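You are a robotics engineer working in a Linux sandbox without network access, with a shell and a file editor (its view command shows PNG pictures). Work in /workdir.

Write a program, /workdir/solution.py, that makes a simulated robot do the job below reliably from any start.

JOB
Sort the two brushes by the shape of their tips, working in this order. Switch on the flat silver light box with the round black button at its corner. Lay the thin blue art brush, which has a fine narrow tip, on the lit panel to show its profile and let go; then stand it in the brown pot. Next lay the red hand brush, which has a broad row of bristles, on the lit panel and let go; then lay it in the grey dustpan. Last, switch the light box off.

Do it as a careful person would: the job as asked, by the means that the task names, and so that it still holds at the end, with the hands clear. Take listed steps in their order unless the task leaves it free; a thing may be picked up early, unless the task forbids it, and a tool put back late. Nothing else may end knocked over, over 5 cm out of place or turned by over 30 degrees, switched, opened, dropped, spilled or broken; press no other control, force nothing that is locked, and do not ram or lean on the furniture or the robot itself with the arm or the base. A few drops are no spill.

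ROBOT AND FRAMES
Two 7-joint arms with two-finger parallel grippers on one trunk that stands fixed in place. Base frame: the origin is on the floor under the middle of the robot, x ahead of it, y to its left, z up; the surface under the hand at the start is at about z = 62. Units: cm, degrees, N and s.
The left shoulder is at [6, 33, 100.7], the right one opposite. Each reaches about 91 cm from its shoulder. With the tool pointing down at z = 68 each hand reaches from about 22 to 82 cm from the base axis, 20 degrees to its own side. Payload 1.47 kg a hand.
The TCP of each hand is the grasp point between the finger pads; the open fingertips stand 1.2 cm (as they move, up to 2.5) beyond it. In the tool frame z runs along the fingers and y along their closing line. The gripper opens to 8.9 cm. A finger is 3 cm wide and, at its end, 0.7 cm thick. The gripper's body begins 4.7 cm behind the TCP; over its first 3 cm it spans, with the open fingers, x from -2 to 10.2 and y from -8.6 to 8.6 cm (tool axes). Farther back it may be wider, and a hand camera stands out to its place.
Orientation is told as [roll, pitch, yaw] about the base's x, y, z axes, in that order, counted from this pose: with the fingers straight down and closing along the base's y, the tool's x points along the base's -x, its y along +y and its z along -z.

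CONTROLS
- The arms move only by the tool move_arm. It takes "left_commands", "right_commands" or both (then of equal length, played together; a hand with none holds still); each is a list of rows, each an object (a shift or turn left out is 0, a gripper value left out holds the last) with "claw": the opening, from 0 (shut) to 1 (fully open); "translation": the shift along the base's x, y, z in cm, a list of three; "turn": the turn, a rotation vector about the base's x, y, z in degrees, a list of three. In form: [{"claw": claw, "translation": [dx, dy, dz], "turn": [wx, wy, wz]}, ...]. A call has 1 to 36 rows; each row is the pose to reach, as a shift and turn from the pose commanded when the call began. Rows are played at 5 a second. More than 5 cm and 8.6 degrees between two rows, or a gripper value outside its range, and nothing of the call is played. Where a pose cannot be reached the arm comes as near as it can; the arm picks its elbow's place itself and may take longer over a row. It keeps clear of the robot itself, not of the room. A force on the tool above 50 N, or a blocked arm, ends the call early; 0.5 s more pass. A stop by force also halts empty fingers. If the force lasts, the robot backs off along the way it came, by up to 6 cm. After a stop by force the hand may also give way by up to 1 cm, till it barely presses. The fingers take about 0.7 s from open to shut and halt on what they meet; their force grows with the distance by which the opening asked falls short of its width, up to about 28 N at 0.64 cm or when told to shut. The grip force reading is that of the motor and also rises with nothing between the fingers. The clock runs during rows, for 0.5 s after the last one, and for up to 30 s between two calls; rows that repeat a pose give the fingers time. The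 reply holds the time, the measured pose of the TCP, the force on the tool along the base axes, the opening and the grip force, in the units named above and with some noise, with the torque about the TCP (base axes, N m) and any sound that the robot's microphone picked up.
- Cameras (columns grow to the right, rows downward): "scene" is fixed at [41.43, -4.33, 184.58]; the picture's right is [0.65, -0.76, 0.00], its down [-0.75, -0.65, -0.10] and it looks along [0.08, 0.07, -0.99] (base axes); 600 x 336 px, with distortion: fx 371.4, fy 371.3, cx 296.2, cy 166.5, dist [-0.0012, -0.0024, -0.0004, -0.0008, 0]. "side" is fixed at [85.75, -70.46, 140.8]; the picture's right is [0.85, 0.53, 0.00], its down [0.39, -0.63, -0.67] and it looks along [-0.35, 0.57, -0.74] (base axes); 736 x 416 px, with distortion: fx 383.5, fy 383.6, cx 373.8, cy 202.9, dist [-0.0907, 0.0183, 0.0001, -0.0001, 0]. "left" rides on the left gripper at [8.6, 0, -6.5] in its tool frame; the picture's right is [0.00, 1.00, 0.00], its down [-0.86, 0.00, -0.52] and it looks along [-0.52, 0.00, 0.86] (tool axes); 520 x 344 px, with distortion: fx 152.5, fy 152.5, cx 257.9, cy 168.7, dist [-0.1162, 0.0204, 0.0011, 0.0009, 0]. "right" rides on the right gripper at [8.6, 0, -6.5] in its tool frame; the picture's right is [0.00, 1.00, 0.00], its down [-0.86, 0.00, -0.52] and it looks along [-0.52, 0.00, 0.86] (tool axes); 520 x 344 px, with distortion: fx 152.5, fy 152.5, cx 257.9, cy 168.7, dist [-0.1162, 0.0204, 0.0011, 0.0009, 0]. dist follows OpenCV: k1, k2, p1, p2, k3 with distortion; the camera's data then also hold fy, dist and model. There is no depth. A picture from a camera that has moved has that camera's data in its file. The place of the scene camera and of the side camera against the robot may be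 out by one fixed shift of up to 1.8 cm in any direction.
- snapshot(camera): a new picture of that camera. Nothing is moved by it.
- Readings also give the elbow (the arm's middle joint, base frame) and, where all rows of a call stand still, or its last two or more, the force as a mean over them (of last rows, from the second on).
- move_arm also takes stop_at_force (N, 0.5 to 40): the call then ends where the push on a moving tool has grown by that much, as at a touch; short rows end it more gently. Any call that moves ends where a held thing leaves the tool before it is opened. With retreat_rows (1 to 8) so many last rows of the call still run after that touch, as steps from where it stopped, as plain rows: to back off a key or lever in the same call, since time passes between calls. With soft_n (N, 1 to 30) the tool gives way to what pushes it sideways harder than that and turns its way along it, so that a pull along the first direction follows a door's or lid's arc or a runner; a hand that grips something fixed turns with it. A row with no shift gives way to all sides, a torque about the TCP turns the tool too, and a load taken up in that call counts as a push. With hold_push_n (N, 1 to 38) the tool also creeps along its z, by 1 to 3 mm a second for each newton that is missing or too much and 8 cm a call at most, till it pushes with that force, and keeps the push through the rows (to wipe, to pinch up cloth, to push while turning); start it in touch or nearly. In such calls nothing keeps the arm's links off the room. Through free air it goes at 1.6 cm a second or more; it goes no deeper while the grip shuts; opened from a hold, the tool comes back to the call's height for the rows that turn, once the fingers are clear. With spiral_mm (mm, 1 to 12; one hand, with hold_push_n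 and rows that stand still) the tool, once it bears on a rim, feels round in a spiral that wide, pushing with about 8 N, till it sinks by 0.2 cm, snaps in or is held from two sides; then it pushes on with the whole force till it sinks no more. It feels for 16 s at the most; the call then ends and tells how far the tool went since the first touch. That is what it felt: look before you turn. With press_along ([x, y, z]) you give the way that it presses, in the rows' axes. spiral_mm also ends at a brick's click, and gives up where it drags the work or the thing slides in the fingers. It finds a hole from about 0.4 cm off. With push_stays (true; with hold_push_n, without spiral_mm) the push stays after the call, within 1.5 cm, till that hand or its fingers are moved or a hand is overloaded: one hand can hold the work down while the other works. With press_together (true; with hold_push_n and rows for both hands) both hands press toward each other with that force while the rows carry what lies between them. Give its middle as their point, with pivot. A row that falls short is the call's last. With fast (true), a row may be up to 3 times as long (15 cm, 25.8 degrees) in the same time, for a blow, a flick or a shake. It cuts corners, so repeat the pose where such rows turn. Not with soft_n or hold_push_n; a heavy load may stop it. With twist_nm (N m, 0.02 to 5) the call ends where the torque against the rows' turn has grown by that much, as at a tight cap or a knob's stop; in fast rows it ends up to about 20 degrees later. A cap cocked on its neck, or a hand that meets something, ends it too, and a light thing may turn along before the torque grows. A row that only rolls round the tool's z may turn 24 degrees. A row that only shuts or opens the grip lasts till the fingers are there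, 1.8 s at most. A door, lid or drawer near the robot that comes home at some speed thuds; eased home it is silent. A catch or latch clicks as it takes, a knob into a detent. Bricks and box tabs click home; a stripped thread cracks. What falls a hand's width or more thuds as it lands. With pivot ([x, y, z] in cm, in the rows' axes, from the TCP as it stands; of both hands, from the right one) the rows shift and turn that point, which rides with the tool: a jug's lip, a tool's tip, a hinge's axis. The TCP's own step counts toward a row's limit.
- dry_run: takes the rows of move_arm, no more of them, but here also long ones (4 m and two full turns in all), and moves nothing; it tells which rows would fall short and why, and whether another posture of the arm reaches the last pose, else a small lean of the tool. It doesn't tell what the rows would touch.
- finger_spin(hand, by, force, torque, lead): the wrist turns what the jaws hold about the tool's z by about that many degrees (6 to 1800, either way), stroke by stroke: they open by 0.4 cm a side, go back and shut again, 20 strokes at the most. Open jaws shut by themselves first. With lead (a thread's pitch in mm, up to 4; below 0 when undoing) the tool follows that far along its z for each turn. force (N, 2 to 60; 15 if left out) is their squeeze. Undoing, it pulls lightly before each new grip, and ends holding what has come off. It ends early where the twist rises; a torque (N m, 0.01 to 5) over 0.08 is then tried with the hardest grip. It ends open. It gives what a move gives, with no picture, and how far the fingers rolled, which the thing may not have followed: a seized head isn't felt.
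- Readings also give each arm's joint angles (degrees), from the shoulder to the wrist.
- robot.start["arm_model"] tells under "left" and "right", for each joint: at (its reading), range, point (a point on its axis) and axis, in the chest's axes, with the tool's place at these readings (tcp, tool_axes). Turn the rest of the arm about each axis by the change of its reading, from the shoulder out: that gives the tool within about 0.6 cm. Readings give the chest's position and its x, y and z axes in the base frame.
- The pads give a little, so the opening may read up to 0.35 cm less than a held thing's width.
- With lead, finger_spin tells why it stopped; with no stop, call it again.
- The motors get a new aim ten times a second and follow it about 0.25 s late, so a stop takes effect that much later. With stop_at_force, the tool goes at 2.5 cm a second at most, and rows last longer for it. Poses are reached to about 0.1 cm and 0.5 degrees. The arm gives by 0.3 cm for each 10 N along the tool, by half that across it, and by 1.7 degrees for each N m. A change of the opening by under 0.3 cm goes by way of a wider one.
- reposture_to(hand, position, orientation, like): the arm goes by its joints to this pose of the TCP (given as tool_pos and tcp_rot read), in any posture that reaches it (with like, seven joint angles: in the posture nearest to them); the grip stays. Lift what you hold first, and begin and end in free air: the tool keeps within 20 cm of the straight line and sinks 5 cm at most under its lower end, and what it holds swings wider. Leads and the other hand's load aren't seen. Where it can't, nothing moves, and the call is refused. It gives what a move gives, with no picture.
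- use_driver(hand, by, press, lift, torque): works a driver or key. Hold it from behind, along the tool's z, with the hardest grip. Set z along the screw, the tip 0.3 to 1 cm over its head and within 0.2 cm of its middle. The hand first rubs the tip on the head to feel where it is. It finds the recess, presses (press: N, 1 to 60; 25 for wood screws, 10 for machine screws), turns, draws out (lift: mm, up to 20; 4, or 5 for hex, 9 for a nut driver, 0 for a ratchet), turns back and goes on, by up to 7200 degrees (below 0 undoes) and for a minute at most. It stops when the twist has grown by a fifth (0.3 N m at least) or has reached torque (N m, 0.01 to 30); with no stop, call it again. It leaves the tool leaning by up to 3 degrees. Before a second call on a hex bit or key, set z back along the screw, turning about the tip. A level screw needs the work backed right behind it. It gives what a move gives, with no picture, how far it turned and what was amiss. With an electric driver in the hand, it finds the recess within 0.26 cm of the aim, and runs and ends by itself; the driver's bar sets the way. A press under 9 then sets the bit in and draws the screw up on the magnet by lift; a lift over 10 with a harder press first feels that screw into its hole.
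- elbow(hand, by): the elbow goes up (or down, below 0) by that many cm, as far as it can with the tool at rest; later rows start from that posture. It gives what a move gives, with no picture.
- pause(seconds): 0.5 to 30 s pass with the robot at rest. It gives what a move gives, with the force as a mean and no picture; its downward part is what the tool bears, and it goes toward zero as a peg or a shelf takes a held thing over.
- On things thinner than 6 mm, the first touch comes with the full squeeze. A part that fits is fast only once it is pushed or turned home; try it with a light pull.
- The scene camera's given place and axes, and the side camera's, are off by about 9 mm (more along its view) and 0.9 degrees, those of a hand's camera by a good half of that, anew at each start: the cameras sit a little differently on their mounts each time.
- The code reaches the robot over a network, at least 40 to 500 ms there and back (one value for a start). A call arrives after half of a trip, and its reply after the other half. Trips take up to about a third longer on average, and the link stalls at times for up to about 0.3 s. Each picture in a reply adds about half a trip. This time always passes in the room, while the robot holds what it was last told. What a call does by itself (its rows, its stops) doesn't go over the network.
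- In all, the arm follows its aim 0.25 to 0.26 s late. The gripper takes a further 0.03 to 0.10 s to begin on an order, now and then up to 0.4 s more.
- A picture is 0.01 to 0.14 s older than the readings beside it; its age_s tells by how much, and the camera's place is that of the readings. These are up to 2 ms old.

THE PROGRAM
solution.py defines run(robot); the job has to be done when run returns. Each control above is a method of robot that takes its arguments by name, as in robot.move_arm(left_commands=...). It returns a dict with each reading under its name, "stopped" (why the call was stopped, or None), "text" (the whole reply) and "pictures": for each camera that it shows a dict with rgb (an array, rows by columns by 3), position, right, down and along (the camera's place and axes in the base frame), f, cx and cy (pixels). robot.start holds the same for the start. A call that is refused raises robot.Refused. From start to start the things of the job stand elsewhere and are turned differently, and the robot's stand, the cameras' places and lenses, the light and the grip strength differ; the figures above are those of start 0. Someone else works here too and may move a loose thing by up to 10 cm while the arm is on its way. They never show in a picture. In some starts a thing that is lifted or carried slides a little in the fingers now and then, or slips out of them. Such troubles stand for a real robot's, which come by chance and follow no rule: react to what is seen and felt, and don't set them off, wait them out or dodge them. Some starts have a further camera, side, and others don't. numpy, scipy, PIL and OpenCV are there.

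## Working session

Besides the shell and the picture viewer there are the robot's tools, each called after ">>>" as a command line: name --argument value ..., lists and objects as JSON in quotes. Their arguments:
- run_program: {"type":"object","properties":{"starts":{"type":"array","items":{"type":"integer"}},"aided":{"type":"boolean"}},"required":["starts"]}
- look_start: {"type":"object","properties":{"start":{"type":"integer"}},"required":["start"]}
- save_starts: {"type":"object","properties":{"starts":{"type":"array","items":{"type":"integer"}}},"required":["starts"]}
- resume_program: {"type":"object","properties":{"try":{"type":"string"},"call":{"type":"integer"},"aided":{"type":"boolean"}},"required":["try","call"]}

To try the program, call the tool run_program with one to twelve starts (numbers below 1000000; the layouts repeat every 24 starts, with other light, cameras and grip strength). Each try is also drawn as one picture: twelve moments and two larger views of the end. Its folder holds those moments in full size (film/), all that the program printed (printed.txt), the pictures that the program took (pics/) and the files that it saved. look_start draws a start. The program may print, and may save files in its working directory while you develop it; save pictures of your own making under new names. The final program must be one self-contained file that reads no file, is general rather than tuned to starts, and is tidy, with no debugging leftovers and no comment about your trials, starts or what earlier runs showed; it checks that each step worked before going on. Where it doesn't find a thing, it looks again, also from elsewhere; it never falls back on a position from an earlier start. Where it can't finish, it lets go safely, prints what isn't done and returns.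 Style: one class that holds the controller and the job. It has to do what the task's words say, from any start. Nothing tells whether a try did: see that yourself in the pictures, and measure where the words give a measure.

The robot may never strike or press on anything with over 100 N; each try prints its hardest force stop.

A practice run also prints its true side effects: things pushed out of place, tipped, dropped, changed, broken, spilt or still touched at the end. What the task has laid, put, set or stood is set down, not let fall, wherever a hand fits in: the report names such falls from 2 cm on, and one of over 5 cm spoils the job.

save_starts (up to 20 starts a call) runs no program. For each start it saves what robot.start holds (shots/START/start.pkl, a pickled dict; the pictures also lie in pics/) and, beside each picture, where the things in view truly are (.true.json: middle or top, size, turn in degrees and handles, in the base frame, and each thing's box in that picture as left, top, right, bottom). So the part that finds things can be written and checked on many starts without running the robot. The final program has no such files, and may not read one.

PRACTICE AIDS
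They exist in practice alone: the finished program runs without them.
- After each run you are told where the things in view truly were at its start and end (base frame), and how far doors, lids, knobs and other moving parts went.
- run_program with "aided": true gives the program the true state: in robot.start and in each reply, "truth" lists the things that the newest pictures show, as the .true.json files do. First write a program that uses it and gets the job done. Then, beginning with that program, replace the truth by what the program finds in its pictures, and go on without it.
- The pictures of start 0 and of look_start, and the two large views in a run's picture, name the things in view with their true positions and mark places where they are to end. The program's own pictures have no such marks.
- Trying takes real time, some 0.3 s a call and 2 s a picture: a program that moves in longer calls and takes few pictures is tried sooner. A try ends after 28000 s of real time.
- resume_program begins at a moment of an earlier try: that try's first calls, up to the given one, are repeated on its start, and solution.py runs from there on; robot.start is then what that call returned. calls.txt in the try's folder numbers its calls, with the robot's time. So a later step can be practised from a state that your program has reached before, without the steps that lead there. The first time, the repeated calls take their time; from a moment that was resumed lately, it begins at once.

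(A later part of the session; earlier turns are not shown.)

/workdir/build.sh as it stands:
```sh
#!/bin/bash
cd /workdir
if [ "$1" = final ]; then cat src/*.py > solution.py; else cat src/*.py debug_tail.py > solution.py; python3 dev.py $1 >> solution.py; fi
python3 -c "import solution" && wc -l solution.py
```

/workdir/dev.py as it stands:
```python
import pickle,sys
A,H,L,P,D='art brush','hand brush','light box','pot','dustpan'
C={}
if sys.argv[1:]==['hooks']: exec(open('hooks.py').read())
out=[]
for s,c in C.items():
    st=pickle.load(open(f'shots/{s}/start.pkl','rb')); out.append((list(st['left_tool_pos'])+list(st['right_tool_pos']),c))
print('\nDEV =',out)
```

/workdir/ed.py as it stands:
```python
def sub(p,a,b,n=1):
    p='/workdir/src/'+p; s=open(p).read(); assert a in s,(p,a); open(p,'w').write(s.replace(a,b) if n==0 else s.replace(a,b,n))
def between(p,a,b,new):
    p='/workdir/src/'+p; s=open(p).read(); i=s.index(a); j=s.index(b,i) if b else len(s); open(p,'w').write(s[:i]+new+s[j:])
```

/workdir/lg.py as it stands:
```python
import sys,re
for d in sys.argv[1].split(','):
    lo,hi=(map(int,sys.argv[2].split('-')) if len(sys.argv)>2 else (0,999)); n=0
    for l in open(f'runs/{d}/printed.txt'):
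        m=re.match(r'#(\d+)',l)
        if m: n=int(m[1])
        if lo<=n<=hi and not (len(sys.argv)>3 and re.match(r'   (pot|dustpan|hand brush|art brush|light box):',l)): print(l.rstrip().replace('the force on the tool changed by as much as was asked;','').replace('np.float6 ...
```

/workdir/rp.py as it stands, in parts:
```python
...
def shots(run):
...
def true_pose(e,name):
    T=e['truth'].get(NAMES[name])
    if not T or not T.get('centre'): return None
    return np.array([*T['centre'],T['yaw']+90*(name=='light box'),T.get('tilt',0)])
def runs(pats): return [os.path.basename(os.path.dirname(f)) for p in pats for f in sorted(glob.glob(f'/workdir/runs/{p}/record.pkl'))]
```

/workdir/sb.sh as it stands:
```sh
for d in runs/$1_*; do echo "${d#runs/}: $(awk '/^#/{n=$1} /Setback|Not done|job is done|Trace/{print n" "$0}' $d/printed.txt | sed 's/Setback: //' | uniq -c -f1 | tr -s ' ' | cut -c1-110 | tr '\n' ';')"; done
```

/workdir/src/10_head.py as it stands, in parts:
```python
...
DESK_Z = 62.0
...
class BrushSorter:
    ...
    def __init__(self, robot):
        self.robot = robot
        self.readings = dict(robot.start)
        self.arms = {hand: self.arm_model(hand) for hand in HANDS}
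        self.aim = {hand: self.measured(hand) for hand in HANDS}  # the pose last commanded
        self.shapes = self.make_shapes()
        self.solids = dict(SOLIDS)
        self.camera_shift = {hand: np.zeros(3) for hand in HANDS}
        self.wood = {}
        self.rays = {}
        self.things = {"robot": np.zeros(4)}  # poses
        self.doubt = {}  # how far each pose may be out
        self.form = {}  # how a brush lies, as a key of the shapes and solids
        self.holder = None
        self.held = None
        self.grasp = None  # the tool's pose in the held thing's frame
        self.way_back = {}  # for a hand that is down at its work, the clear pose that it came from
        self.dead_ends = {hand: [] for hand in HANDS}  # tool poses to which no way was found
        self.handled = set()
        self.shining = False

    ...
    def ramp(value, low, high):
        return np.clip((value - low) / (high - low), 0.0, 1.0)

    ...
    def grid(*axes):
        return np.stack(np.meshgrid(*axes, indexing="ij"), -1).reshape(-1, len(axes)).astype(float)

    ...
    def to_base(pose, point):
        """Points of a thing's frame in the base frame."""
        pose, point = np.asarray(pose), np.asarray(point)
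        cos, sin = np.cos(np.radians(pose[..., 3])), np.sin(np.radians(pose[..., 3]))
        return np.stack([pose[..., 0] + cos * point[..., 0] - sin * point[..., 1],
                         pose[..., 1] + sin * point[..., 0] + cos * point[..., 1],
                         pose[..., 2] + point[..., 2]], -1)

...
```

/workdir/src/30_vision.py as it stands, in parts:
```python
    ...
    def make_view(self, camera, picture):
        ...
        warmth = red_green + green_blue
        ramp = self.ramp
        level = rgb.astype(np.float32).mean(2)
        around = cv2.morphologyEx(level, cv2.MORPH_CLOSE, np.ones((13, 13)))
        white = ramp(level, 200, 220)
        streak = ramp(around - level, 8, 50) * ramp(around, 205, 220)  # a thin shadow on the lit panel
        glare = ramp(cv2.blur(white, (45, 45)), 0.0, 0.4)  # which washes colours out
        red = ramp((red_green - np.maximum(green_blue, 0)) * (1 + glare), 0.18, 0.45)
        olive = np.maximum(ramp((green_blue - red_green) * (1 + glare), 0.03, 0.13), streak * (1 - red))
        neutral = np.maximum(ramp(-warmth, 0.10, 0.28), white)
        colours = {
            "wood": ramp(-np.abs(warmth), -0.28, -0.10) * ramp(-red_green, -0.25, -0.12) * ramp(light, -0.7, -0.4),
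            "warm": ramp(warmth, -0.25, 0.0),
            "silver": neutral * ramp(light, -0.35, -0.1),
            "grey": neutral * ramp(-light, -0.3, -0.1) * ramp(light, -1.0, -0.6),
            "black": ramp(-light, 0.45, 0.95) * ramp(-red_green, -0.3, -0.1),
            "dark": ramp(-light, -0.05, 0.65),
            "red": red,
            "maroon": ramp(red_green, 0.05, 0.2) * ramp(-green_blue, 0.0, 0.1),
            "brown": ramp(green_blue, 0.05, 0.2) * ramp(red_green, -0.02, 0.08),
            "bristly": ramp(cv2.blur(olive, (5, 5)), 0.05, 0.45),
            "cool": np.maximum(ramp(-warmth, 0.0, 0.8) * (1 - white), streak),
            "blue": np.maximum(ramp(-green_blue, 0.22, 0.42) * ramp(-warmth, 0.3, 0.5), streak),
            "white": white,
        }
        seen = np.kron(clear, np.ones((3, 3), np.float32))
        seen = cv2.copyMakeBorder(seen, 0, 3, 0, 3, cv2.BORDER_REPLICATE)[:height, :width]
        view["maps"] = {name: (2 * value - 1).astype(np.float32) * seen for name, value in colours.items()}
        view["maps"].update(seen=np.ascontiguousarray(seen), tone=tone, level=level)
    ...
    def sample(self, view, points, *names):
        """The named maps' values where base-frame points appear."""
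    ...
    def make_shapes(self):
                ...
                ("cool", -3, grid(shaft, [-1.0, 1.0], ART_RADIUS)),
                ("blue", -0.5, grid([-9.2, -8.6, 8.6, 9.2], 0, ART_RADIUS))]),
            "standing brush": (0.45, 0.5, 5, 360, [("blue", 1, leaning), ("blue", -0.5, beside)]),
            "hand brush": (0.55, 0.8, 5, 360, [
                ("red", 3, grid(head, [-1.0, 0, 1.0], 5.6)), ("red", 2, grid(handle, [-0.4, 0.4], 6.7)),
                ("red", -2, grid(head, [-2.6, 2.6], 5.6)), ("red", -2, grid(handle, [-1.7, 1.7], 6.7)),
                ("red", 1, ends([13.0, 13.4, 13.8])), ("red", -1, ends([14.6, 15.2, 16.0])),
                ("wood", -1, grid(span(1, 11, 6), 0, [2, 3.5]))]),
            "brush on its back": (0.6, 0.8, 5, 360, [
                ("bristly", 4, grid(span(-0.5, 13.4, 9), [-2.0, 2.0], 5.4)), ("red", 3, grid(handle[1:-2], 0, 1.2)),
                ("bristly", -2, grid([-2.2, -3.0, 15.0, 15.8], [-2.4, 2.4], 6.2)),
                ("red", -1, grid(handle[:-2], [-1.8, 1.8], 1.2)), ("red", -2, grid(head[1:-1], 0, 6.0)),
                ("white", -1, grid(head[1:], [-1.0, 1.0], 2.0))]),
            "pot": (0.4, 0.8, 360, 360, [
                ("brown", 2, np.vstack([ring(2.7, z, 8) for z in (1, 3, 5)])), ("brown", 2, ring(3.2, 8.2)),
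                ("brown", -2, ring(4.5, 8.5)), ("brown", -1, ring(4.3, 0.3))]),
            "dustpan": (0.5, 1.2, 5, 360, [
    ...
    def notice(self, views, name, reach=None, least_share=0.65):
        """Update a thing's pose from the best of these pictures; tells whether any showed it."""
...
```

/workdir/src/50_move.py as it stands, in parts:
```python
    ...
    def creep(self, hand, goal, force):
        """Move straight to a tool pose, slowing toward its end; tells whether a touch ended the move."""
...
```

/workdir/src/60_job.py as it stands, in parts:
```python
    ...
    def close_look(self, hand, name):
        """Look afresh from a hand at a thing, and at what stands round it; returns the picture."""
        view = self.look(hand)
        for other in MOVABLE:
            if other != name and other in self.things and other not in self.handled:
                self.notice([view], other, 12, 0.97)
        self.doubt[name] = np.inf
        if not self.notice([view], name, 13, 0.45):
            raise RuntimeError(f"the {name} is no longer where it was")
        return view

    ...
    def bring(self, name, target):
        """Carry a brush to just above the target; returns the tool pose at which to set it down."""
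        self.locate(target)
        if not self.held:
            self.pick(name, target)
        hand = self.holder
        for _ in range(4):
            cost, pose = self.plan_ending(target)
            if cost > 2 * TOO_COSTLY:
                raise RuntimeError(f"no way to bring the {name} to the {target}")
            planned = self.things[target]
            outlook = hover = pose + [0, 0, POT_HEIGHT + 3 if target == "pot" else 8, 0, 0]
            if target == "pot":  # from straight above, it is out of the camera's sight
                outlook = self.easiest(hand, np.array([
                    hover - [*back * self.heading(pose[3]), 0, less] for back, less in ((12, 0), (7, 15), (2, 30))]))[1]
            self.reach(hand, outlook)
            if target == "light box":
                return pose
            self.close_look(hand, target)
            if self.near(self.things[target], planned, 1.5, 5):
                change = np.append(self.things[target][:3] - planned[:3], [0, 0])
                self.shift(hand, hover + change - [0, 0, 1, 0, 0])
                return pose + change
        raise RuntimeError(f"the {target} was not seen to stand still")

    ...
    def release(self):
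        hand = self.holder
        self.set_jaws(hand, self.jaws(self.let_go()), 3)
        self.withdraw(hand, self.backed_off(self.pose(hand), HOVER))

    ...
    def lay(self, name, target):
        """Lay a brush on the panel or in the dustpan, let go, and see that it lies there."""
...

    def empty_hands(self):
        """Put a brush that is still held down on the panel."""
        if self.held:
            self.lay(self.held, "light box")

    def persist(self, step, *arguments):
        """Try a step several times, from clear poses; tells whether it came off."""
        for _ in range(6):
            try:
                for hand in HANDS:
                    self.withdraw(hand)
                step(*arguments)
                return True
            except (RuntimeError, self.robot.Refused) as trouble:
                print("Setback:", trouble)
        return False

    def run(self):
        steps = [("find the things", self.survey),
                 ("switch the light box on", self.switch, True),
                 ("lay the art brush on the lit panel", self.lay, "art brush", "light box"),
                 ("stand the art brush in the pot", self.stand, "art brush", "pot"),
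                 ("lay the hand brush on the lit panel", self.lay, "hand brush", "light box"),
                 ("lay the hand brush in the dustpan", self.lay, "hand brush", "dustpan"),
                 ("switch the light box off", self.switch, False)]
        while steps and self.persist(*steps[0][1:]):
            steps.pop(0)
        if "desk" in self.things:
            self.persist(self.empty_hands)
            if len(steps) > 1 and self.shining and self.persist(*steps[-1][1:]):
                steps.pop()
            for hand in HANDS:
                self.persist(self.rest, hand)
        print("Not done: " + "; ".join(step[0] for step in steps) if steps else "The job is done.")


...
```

```bash
cd /workdir; python3 - <<'E'
from ed import *
sub('30_vision.py','"brush on its back": (0.6, 0.8','"brush on its back": (0.67, 0.8')
sub('10_head.py','# tool poses to which no way was found','# tool poses that had no way to them, or no view')
sub('60_job.py','''        if not self.notice([view], name, 13, 0.45):
            raise''','''        if not self.notice([view], name, 13, 0.45):
            self.dead_ends[hand].append(self.pose(hand))
            raise''')
sub('60_job.py','''            if target == "light box":
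                return pose
''','''            if target == "light box" or self.form[name] == "brush on its back":  # its bristles blind the camera
                return pose
''')
between('60_job.py','    def empty_hands(self):','    def persist(','''    def lay_aside(self):
        """Put a brush that is still held down on the panel."""
        if self.held:
            self.lay(self.held, "light box")

    def put_down(self):
        """Lower a brush that is still held onto whatever lies under the hand, and let go."""
        if self.held:
            pose = self.pose(self.holder)
            self.creep(self.holder, [*pose[:2], DESK_Z + self.grasp[2] - 1, *pose[3:]], 2.0)
            self.release()

''')
sub('60_job.py','''            self.persist(self.empty_hands)
''','''            if not self.persist(self.lay_aside):
                self.persist(self.put_down)
''')
E
cat > eg.py <<'E'
# global search false positives
import sys; from rp import *
import time
n=0
for run in runs(sys.argv[1:]):
    last={}
    for e in shots(run):
        for k,t in e['truth'].items(): last[k]=t
        if 'desk' not in e['state']['things']: continue
        o=np.array(e['readings'].get(e['camera']+'_tool_pos',[0,0,200]))
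        if o[2]<80: continue
        n+=1
        if n%2: continue
        B,v,p=e['make'](); out=[]
        for name in M.MOVABLE:
            if name==e['state']['held']: continue
            B.handled={'art brush','hand brush'}; B.doubt[name]=np.inf; old=B.things.get(name)
            r=B.notice([v],name)
            T=last.get(NAMES[name])
            if r:
                d=np.linalg.norm(B.things[name][:2]-T['centre'][:2]) if T and T.get('centre') else -1
                bad = d>(6 if B.form[name]=='standing brush' else 3.5)
                out.append(f"{'!!!!' if bad else ''}{B.form[name]} {d:.1f}/{B.doubt[name]:.1f}" + (f' {B.things[name]} fresh {NAMES[name] in e["truth"]}' if bad else ''))
                if old is not None: B.things[name]=old
        print(run,e['call'],e['camera'],out,flush=True)
E
(python3 eg.py '018*' > eg1.txt 2>&1 &) ; timeout 560 python3 eg.py '019*' > eg2.txt 2>&1; wc -l eg1.txt eg2.txt; grep -h '!!!!\|Error' eg1.txt eg2.txt | cut -c1-220
```

```text
  21 eg1.txt
  21 eg2.txt
  42 total
018_start23 47 left ['pot 0.7/0.7', '!!!!brush on its back 45.4/1.8 [46.1 48.5 62.  88.6] fresh True', 'standing brush 3.9/0.7']
019_start38 8 scene ['!!!!dustpan 3.6/3.0 [ 68.7 -37.   62.  353.2] fresh True', '!!!!brush on its back 5.6/5.3 [ 33.  -14.1  62.  193. ] fresh True']
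019_start38 49 left ['pot 0.6/0.7', '!!!!brush on its back 53.3/1.9 [42.3 34.3 62.  92.3] fresh True', 'standing brush 3.3/0.7']
019_start38 110 left ['pot 0.3/2.9', 'brush on its back 1.2/1.5', '!!!!standing brush 8.5/2.7 [41.2 33.5 62.  79.3] fresh True']
019_start40 17 right ['dustpan 0.6/1.7', '!!!!brush on its right 6.8/3.0 [33.7 -9.6 62.  76.6] fresh True']
019_start40 49 left ['pot 0.9/0.7', '!!!!brush on its back 38.5/1.9 [47.2 33.3 62.  72.3] fresh True', 'standing brush 3.8/0.7']
```

```bash
cd /workdir; cat > t10.py <<'E'
import sys; from rp import *; from mont import mont
want={'018_start23':[47],'019_start38':[49,67,77],'019_start40':[49,17,82],'019_start37':[77],'018_start38':[64,104]}
ims=[]
for run,calls in want.items():
    for e in shots(run):
        if e['call'] not in calls: continue
        B,v,p=e['make'](); im=p['rgb'][...,::-1]
        bm=np.clip(np.dstack([v['maps']['white'],v['maps']['bristly'],v['maps']['red']])*127+127,0,255).astype(np.uint8)
        ims.append(cv2.resize(np.hstack([im,bm]),(800,265)))
        t=v['maps']['tone']
        T=true_pose(e,'pot')
        if T is not None:
            q=B.sample(v,np.array([[T[0],T[1],66.]]),'tone')[0]; print(run,e['call'],'pot',(100*-np.diff(q)).round())
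        T=true_pose(e,'hand brush')
        if T is not None and T[4]>150:
            q=B.sample(v,B.to_base([T[0],T[1],T[2]-3,T[3]],B.grid(np.arange(0,13),[-1.5,1.5],4.5)),'tone'); print(run,e['call'],'bristle',np.percentile(100*-np.diff(q),[10,50,90],axis=0).T.round().tolist())
cv2.imwrite('v/a.jpg',np.vstack([np.hstack(ims[i:i+2]) for i in range(0,10,2)]),[1,85])
E
python3 t10.py
```

```text
018_start23 47 pot [17. 23.]
019_start38 49 pot [16. 21.]
019_start38 67 pot [18. 28.]
019_start38 67 bristle [[-5.0, -2.0, 6.0], [10.0, 15.0, 27.0]]
019_start38 77 pot [-15. -16.]
019_start38 77 bristle [[-13.0, -12.0, -8.0], [-12.0, -6.0, -2.0]]
019_start40 17 pot [-0. -0.]
019_start40 49 pot [17. 24.]
019_start40 82 pot [-0. -0.]
019_start40 82 bristle [[-13.0, -12.0, -5.0], [-11.0, -5.0, -2.0]]
019_start37 77 pot [17. 23.]
019_start37 77 bristle [[-13.0, -11.0, -1.0], [-13.0, -10.0, -3.0]]
018_start38 64 pot [16. 24.]
018_start38 104 pot [-0. -0.]
```

View /workdir/v/a.jpg

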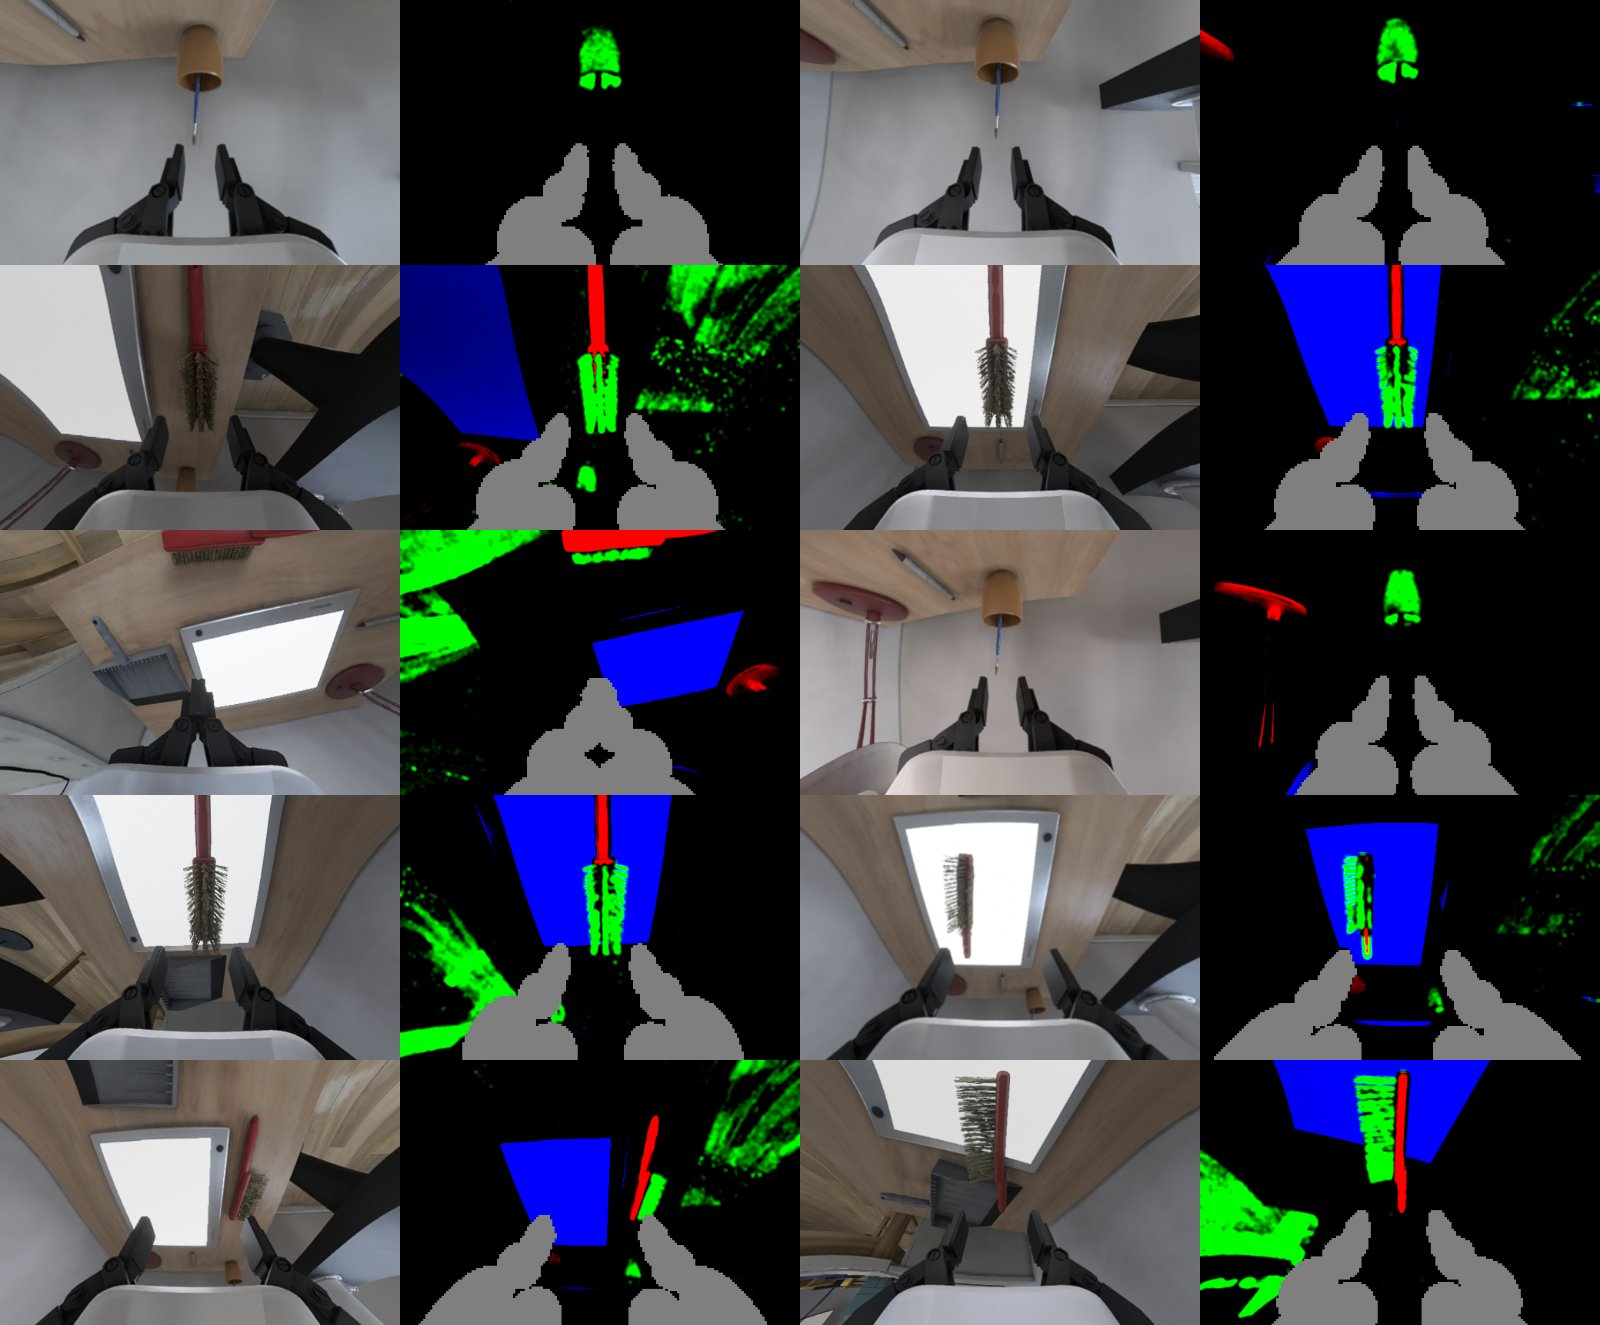

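```bash
cd /workdir; python3 - <<'E'
from ed import *
sub('30_vision.py','''        olive = np.maximum(ramp((green_blue - red_green) * (1 + glare), 0.03, 0.13), streak * (1 - red))
''','''        olive = ramp((green_blue - red_green) * (1 + glare), 0.03, 0.13) * ramp(-red_green, -0.14, -0.08)
''')
sub('30_vision.py','''ramp(cv2.blur(olive, (5, 5)), 0.05, 0.45)''','''ramp(cv2.blur(np.maximum(olive, streak * (1 - red)), (5, 5)), 0.05, 0.45)''')
E
python3 ef.py '018*' '019*' | cut -c1-170 | grep -v "tilt [01] 0  .*0, 0, 0\]" | awk 'NR%2==0 || /WRONG|NONE/'; ./build.sh hooks
```

```text
start37 79 tilt 177 1  [-0.1 -0.1 -3. ] -0 [0, (0.72, 1.0), 0, 0]
start37 98 tilt 177 1  [ 0.2  0.1 -3. ] -2 [0, (0.88, 0.94), 0, 0]
018_start38 10 0.0 NONE
start38 53 tilt 0 0  [ 0.6 -0.  -3.9] 0 [(0.94, 0.94), 0, (0.53, 0.97), 0]
start38 66 tilt 90 3  [-0.3  1.2 -1.8] 2 [(0.56, 0.79), 0, (0.7, 0.97), (0.85, 0.9)]
start38 78 tilt 90 3  [-0.1  1.3 -1.8] -0 [(0.48, 0.68), 0, (0.57, 0.97), (0.8, 0.87)]
start38 90 tilt 90 3  [-0.9  1.1 -1.8] 3 [(0.43, 0.63), 0, (0.63, 1.0), (0.81, 0.87)]
start38 104 tilt 90 3  [-0.3  1.3 -1.8] -0 [(0.62, 0.97), 0, (0.65, 1.0), (0.99, 1.0)]
start38 111 tilt 90 3  [-0.3  1.4 -1.8] 1 [(0.64, 1.0), 0, (0.62, 1.0), (0.95, 1.0)]
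start38 135 tilt 90 3  [-0.4  1.3 -1.8] 0 [(0.63, 1.0), (0.69, 1.0), (0.65, 1.0), (1.0, 1.0)]
start40 96 tilt 177 1  [-0.1  0.4 -3. ] -1 [0, (0.98, 1.0), (0.56, 1.0), (0.6, 1.0)]
start37 13 tilt 0 0  [ 0.6 -0.  -3.9] 0 [(0.98, 1.0), 0, (0.52, 1.0), 0]
019_start37 79 177.0 NONE
019_start37 81 177.0 NONE
019_start37 85 177.0 NONE
019_start38 10 0.0 NONE
start38 54 tilt 0 0  [ 0.6 -0.  -3.9] 0 [(0.94, 0.94), 0, (0.56, 0.97), 0]
start38 67 tilt 177 1  [ 0.7  0.  -3. ] 0 [0, (0.99, 0.99), 0, 0]
start38 79 tilt 177 1  [ 3.5 -0.  -3. ] 0 [0, (0.69, 0.99), 0, 0]
start40 53 tilt 0 0  [ 0.8 -0.1 -3.9] -0 [(0.9, 0.93), (0.68, 1.0), 0, 0]
start40 80 tilt 177 1  [ 0.1 -0.2 -3. ] -1 [0, (0.97, 0.99), 0, 0]
start40 92 tilt 177 1  [ 0.   0.2 -3. ] -0 [0, (0.99, 1.0), 0, (0.51, 1.0)]
start40 101 tilt 177 1  [-0.  -0.4 -3. ] 0 [0, (0.91, 1.0), 0, 0]
start40 118 tilt 177 1  [ 0.6 -0.1 -3. ] -1 [0, (0.91, 0.92), 0, 0]
start40 144 tilt 177 1  [ 0.6 -0.1 -3. ] -0 [0, (0.85, 0.87), 0, 0]
1389 solution.py
```

>>> run_program --starts '[37,38,40]' --aided true

```text
start 37: the program ran to its end; ended at 363 s after 131 calls; force stops 0; side effects: none; picture: runs/020_start37/film.png
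truly, at the start (base frame, cm): light box power button middle [53.0, -11.5, 64.2], slid to -0.0 (shut 0.0, open 0.2); art brush middle [34.3, 25.5, 62.5], turned -89.0 degrees; light box top top [67.9, 5.0, 64.2], turned -90.0 degrees; brush water pot middle [47.0, 44.7, 66.2], turned 112.0 degrees; hand brush middle [45.5, -0.1, 65.9], turned -81.0 degrees; dustpan middle [53.7, -31.9, 65.2], turned 4.0 degrees; paper blending stump middle [61.0, 38.0, 62.7], turned -90.0 degrees; light box middle [67.0, 5.0, 63.1], turned -90.0 degrees; desk lamp middle [75.5, 35.0, 84.8], turned -65.0 degrees
truly, at the end (base frame, cm): light box power button middle [53.0, -11.5, 64.2], slid to -0.0 (shut 0.0, open 0.2); art brush middle [48.6, 48.8, 72.5], turned 74.0 degrees; light box top top [67.9, 5.0, 64.2], turned -90.0 degrees; brush water pot middle [47.0, 44.7, 66.2], turned 112.0 degrees; hand brush middle [62.4, -29.9, 65.6], turned -127.0 degrees; dustpan middle [53.7, -31.9, 65.2], turned 4.0 degrees
truly, parts that move: light box power button slides from 0 (shut) to 2 (open) mm: -0 at the start, -0 to 1.4 on the way, -0 at the end; top plan chest drawer slides from 0 (shut) to 613 (open) mm: 0 at the start, 0 to 0 on the way, 0 at the end; second plan chest drawer slides from 0 (shut) to 613 (open) mm: 0 at the start, 0 to 0 on the way, 0 at the end; third plan chest drawer slides from 0 (shut) to 613 (open) mm: 0 at the start, 0 to 0 on the way, 0 at the end; desk lamp switch slides from 0 (shut) to 2 (open) mm: -0 at the start, -0 to -0 on the way, -0 at the end; fourth plan chest drawer slides from 0 (shut) to 613 (open) mm: 0 at the start, 0 to 0 on the way, 0 at the end

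start 38: the program ran to its end; ended at 156 s after 60 calls; force stops 0; side effects: none; picture: runs/020_start38/film.png
truly, at the start (base frame, cm): light box power button middle [53.0, -16.5, 64.2], slid to -0.0 (shut 0.0, open 0.2); art brush middle [37.8, 21.8, 62.5], turned -135.0 degrees; light box top top [67.9, 0.0, 64.2], turned -90.0 degrees; brush water pot middle [42.2, 38.3, 66.2], turned -36.0 degrees; hand brush middle [36.2, -18.7, 65.9], turned 80.0 degrees; dustpan middle [65.1, -37.2, 65.2], turned -6.0 degrees; paper blending stump middle [61.0, 33.0, 62.7], turned -90.0 degrees; desk lamp middle [75.5, 30.0, 84.8], turned -65.0 degrees; light box middle [67.0, 0.0, 63.1], turned -90.0 degrees
truly, at the end (base frame, cm): art brush middle [41.2, 41.9, 71.9], turned 107.0 degrees; light box top top [67.9, 0.0, 64.2], turned -90.0 degrees; brush water pot middle [42.2, 38.3, 66.2], turned -36.0 degrees; hand brush middle [36.2, -18.7, 65.9], turned 80.0 degrees; dustpan middle [65.1, -37.2, 65.2], turned -6.0 degrees; paper blending stump middle [61.0, 33.0, 62.7], turned -90.0 degrees; desk lamp middle [75.5, 30.0, 84.8], turned -65.0 degrees
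truly, parts that move: light box power button slides from 0 (shut) to 2 (open) mm: -0 at the start, -0 to 1.4 on the way, -0 at the end; top plan chest drawer slides from 0 (shut) to 613 (open) mm: 0 at the start, 0 to 0 on the way, 0 at the end; second plan chest drawer slides from 0 (shut) to 613 (open) mm: 0 at the start, 0 to 0 on the way, 0 at the end; third plan chest drawer slides from 0 (shut) to 613 (open) mm: 0 at the start, 0 to 0 on the way, 0 at the end; fourth plan chest drawer slides from 0 (shut) to 613 (open) mm: 0 at the start, 0 to 0 on the way, 0 at the end; desk lamp switch slides from 0 (shut) to 2 (open) mm: -0 at the start, -0 to -0 on the way, -0 at the end

start 40: the program ran to its end; ended at 259 s after 99 calls; force stops 0; side effects: none; picture: runs/020_start40/film.png
truly, at the start (base frame, cm): light box power button middle [53.0, -16.5, 64.2], slid to -0.0 (shut 0.0, open 0.2); art brush middle [35.8, 24.6, 62.5], turned -121.0 degrees; light box top top [67.9, 0.0, 64.2], turned -90.0 degrees; brush water pot middle [48.4, 38.0, 66.2], turned 19.0 degrees; hand brush middle [37.7, -4.0, 65.9], turned -99.0 degrees; dustpan middle [59.2, -37.0, 65.2], turned 0.0 degrees; paper blending stump middle [61.0, 33.0, 62.7], turned -90.0 degrees; desk lamp middle [75.5, 30.0, 84.8], turned -65.0 degrees; light box middle [67.0, 0.0, 63.1], turned -90.0 degrees
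truly, at the end (base frame, cm): light box power button middle [53.0, -16.5, 64.2], slid to -0.0 (shut 0.0, open 0.2); art brush middle [50.0, 41.4, 71.8], turned 69.0 degrees; light box top top [67.9, 0.0, 64.2], turned -90.0 degrees; brush water pot middle [48.4, 38.0, 66.2], turned 19.0 degrees; hand brush middle [68.1, -34.8, 65.6], turned -131.0 degrees; dustpan middle [59.2, -37.0, 65.2], turned 0.0 degrees
truly, parts that move: light box power button slides from 0 (shut) to 2 (open) mm: -0 at the start, -0 to 1.4 on the way, -0 at the end; top plan chest drawer slides from 0 (shut) to 613 (open) mm: 0 at the start, 0 to 0 on the way, 0 at the end; second plan chest drawer slides from 0 (shut) to 613 (open) mm: 0 at the start, 0 to 0 on the way, 0 at the end; third plan chest drawer slides from 0 (shut) to 613 (open) mm: 0 at the start, 0 to 0 on the way, 0 at the end; fourth plan chest drawer slides from 0 (shut) to 613 (open) mm: 0 at the start, 0 to 0 on the way, 0 at the end; desk lamp switch slides from 0 (shut) to 2 (open) mm: -0 at the start, -0 to -0 on the way, -0 at the end
```

```bash
cd /workdir; ./sb.sh 020; python3 lg.py 020_start38 40-60 | cut -c1-200; python3 lg.py 020_start37 74-131 | grep -v "^#.* move" | grep -v "^   \(pot\|art brush\)" | cut -c1-150
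```

```text
020_start37:  1 #24 the art brush is not between the fingers; 1 #83 the hand brush is not in the fingers; 1 #89 the hand brush is no longer where it was; 1 #131 The job is done.;
020_start38:  1 #38 the art brush is not between the fingers; 18 #60 no clear way for the left hand; 1 #60 Not done: lay the hand brush on the lit panel; lay the hand brush in the dustpan; switch the light box ;
020_start40:  1 #76 the hand brush is not in the fingers; 1 #99 The job is done.;
#40 move l t103 p[54.35, 9.08, 92.56] r[-0.2, 11.1, 126.3] F[-0.3, -0.2, 0.3] w8.84 q[-5, 10, 31, 116, 0, 45, -28]
#41 move l t107 p[37.08, 33.11, 109.64] r[-0.2, -0.1, 28.2] F[0.0, 0.0, -0.1] w8.84 q[-9, -32, 6, 125, 3, 87, -156]
#42 move r t111 p[55.03, 5.65, 83.99] r[0.1, -20.1, 0.1] F[0.4, -0.5, 0.4] w8.87 q[22, 31, 22, 103, -40, 38, -110]
#43 snap right
   art brush: True [ 67.1  12.8  64.2 214. ]  d1.0 sc [0, (0.81, 1.0), 0] err [-0.2 -0. ] -2 tilt 36
   plan_grasp ['art brush', 'pot'] -> ((2.8748519332428986), 'left', array([  3.4,   0. ,   2.9,   0. , -35. ]), 0)  (0.5s)
   plan_grasp ['art brush', 'pot'] -> ((2.8748519332428986), 'left', array([  3.4,   0. ,   2.9,   0. , -35. ]), 0)  (0.5s)
#44 move r t117 p[36.85, -32.8, 109.69] r[0.2, -0.2, -27.4] F[-0.6, 0.1, -0.6] w8.87 q[-4, -33, 3, 125, 2, 87, -154]
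#45 move l t122 p[43.41, 12.15, 109.61] r[-0.1, 19.7, 134.5] F[0.3, -0.8, 0.4] w3.09 q[-15, -30, 32, 125, 27, 66, -38]
#46 move l t128 p[58.59, 6.93, 76.86] r[-0.1, 34.9, -146.1] F[0.1, 0.1, 0.8] w3.09 q[-86, -69, 114, 110, 48, 32, 47]
#47 snap left
   pot: False [42.2 38.4 62.   0. ]  d1.5 sc [0]
   dustpan: False [ 64.6 -36.9  62.  353.9]  d1.4 sc [0]
   hand brush: False [ 36.4 -18.8  62.   80.2]  d1.3 sc [0]
   art brush: True [ 67.1  12.4  64.2 213.8]  d0.6 sc [(0.97, 1.0), 0] err [-0.2 -0.4] -2 tilt 36
#48 move l t130 p[59.99, 7.43, 74.5] r[-0.1, 34.9, -146.1] F[-0.5, 0.3, -0.9] w3.09 q[-90, -71, 117, 107, 49, 30, 46]
#49 move l t135 p[64.15, 10.3, 67.09] r[-0.1, 34.9, -146.1] F[0.5, 0.4, 0.0] w3.09 q[-102, -80, 124, 97, 53, 24, 44] stopped in row 23 (left hand):  the commanded pose now l
#50 snap left
   between_fingers ['left', 'art brush'] -> True  (0.1s)
#51 move l t137 p[64.18, 10.23, 67.11] r[0.0, 35.0, -146.1] F[1.2, -0.5, 1.7] w0.89 q[-102, -80, 125, 97, 53, 24, 44]
#52 move l t139 p[64.15, 10.17, 71.1] r[-0.1, 35.0, -146.1] F[-0.6, -0.9, 0.3] w0.89 q[-99, -76, 121, 100, 52, 27, 43]
   plan_ending ['pot'] -> ((1.5141230785733506), array([ 42. ,  39.4,  77.6, 105. ,  43. ]))  (0.0s)
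#53 move l t144 p[45.03, 27.7, 89.05] r[0.2, -43.2, 104.9] F[0.0, 0.6, -0.2] w0.89 q[-98, -24, 118, 120, -15, 74, -50]
#54 snap left
   in hand: off [ 0.6 -0.1  0.4] tilt 80
   dustpan: False [ 64.6 -36.9  62.  353.9]  d1.4 sc [(0.98, 1.0), 0]
   hand brush: False [ 36.4 -18.8  62.   80.2]  d1.3 sc [0]
   pot: True [42.  38.8 62.   0. ]  d1.6 sc [(0.6, 0.86)] err [-0.2  0.5] 0 tilt 0
#55 move l t147 p[41.77, 39.74, 88.0] r[0.2, -43.2, 104.9] F[-0.6, -0.2, 0.0] w0.89 q[-91, -7, 101, 136, -35, 67, -45]
#56 move l t152 p[41.76, 39.86, 78.08] r[0.2, -43.2, 104.9] F[0.2, -0.1, 0.7] w0.89 q[-112, -29, 121, 139, -20, 46, -50] stopped in row 23 (left hand):  the commanded pose now l
   set_down [] -> 0.5182200137861628  (0.0s)
#57 snap left
   in hand: off [ 0.6 -0.   0.4] tilt 80
#58 move l t154 p[41.74, 39.77, 78.1] r[0.2, -43.2, 104.9] F[0.1, 0.2, 0.1] w3.04 q[-111, -29, 121, 139, -19, 46, -50]
#59 move l t156 p[43.86, 31.72, 86.86] r[0.1, -43.1, 104.8] F[-0.4, 0.2, -0.1] w3.04 q[-99, -20, 117, 128, -20, 68, -48]
#60 snap left
   pot: True [42.  38.7 62.   0. ]  d0.8 sc [(0.7, 0.93), (0.71, 1.0)] err [-0.2  0.4] 0 tilt 0
   dustpan: False [ 64.6 -36.9  62.  353.9]  d1.4 sc [0]
   hand brush: False [ 36.4 -18.8  62.   80.2]  d1.3 sc [0]
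   art brush: True [ 42.   39.3  62.  280.5] standing brush d0.8 sc [(0.69, 1.0), (0.83, 1.0)] err [ 0.8 -2.6] 174 tilt 62
   plan_grasp ['hand brush', 'light box'] -> ((3.5115153317703607), 'right', array([3. , 0. , 6.2, 0. , 0. ]), 0)  (2.1s)
Setback: no clear way for the left hand
   plan_grasp ['hand brush', 'light box'] -> ((3.5115153317703607), 'right', array([3. , 0. , 6.2, 0. , 0. ]), 0)  (2.2s)
Setback: no clear way for the left hand
   plan_grasp ['hand brush', 'light box'] -> ((3.5115153317703607), 'right', array([3. , 0. , 6.2, 0. , 0. ]), 0)  (2.2s)
Setback: no clear way for the left hand
   plan_grasp ['hand brush', 'light box'] -> ((3.5115153317703607), 'right', array([3. , 0. , 6.2, 0. , 0. ]), 0)  (2.1s)
Setback: no clear way for the left hand
   plan_grasp ['hand brush', 'light box'] -> ((3.5115153317703607), 'right', array([3. , 0. , 6.2, 0. , 0. ]), 0)  (2.1s)
Setback: no clear way for the left hand
   plan_grasp ['hand brush', 'light box'] -> ((3.5115153317703607), 'right', array([3. , 0. , 6.2, 0. , 0. ]), 0)  (2.1s)
Setback: no clear way for the left hand
Setback: no clear way for the left hand
Setback: no clear way for the left hand
Setback: no clear way for the left hand
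Setback: no clear way for the left hand
Setback: no clear way for the left hand
Setback: no clear way for the left hand
Setback: no clear way for the left hand
Setback: no clear way for the left hand
Setback: no clear way for the left hand
Setback: no clear way for the left hand
Setback: no clear way for the left hand
Setback: no clear way for the left hand
Not done: lay the hand brush on the lit panel; lay the hand brush in the dustpan; switch the light box off
.
.
.

#74 snap right
   dustpan: False [ 53.6 -32.4  62.    3.4]  d1.2 sc [0]
   hand brush: True [ 45.5  -0.5  62.  278.6]  d0.7 sc [(0.99, 1.0)] err [ 0.  -0.4] -0 tilt 0
#77 snap right
   between_fingers ['right', 'hand brush'] -> True  (0.0s)
   out_of_balance ['right'] -> False  (0.0s)
   plan_ending ['light box'] -> ((2.7473898860372747), array([ 62.4,   1.8,  70.4, 450.5,   0. ]))  (1.2s)
Setback: the hand brush is not in the fingers
#85 snap right
   hand brush: True [ 70.3   5.6  64.2 267.8] brush on its back d0.9 sc [0, (0.76, 1.0), 0, 0] err [-0.  -0.2] -0 tilt 177
   plan_grasp ['hand brush', 'light box'] -> ((5.046786894502942), 'right', array([  5.5,  -0. ,   3.7, 180. ,  25. ]), 0)  (1.9s)
#87 snap right
   dustpan: False [ 53.6 -32.4  62.    3.4]  d1.2 sc [0]
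   hand brush: True [69.9 -7.  64.2 91.6] brush on its back d1.0 sc [0, (0.62, 0.81), 0, 0] err [ -0.4 -12.8] -176 tilt 177
   plan_grasp ['hand brush', 'light box'] -> ((5.4488912342417395), 'right', array([ 3.9,  0. ,  3.7,  0. , 15. ]), 0)  (1.7s)
#89 snap right
   dustpan: False [ 53.6 -32.4  62.    3.4]  d1.2 sc [0]
   hand brush: False [69.9 -7.  64.2 91.6] brush on its back dinf sc [0, 0, 0, 0]
Setback: the hand brush is no longer where it was
#91 snap right
   hand brush: False [69.9 -7.  64.2 91.6] brush on its back dinf sc [0, 0, 0, 0]
#94 snap scene
#95 snap left
#96 snap right
   hand brush: True [ 72.    6.6  64.2 269.1] brush on its back d3.0 sc [0, (0.71, 1.0), 0, 0, 0, 0, 0, 0, 0, 0, 0, 0] err [1.7 0.8] 1 tilt 177
#98 snap left
   hand brush: True [ 70.5   5.6  64.2 267.6] brush on its back d0.9 sc [0, (0.97, 1.0), 0, 0] err [ 0.2 -0.2] -0 tilt 177
   plan_grasp ['hand brush', 'light box'] -> ((5.155453897362093), 'right', array([  5.7,   0. ,   3.8,   0. , -30. ]), 0)  (1.6s)
#101 snap right
   dustpan: False [ 53.6 -32.4  62.    3.4]  d1.2 sc [0]
   hand brush: True [ 70.4   5.7  64.2 267.6] brush on its back d0.7 sc [0, (0.93, 1.0), 0, 0] err [ 0.1 -0.1] -0 tilt 177
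#104 snap right
   between_fingers ['right', 'hand brush'] -> True  (0.0s)
   out_of_balance ['right'] -> False  (0.0s)
   plan_ending ['light box'] -> ((3.664229452574432), array([ 62.4,  -0.9,  68. , 270.5, -30. ]))  (1.1s)
   set_down [] -> 0.009135357499630459  (0.0s)
#111 snap right
   dustpan: False [ 53.6 -32.4  62.    3.4]  d1.2 sc [0]
   hand brush: True [ 62.4   5.1  64.2 270.2] brush on its back d0.7 sc [0, (0.94, 1.0), 0, 0] err [0.1 0.1] -1 tilt 177
   light box: True [67.3  5.  62.   0.6]  d1.0 sc [(0.76, 0.85), (0.9, 0.9)] err [ 0.3 -0. ] 1 tilt 0
   plan_grasp ['hand brush', 'dustpan'] -> ((4.369472407941937), 'right', array([4.5, 0. , 3.4, 0. , 0. ]), 0)  (0.9s)
#113 snap right
   dustpan: False [ 53.6 -32.4  62.    3.4]  d1.2 sc [0]
   hand brush: True [ 62.5   5.   64.2 270.7] brush on its back d0.6 sc [0, (0.94, 0.99), 0, 0] err [0.2 0. ] -0 tilt 177
#116 snap right
   between_fingers ['right', 'hand brush'] -> True  (0.0s)
   out_of_balance ['right'] -> False  (0.0s)
   plan_ending ['dustpan'] -> ((4.019346545837809), array([ 59.8, -33.5,  65.7, 233.4,   0. ]))  (0.1s)
   set_down [] -> 0.4741345561756276  (0.0s)
#123 snap right
   dustpan: False [ 53.6 -32.4  62.    3.4]  d1.2 sc [0]
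   hand brush: True [ 62.2 -30.4  62.  232.9] brush on its back d0.6 sc [0, (0.91, 0.99), 0, 0] err [-0.2 -0.5] -0 tilt 176
   dustpan: True [ 53.5 -32.2  62.    5.4]  d0.9 sc [(0.64, 0.92)] err [-0.2 -0.3] 1 tilt 0
#126 snap left
   dustpan: False [ 53.5 -32.2  62.    5.4]  d0.9 sc [0]
   light box: True [67.   4.2 62.   0.5]  d3.5 sc [(0.61, 0.75), (0.73, 0.73)] err [ 0.  -0.8] 1 tilt 0
   glow [] -> 1.6833754777908325  (0.0s)
#130 snap left
   glow [] -> 0.926986575126648  (0.0s)
The job is done.
.
.
.
```

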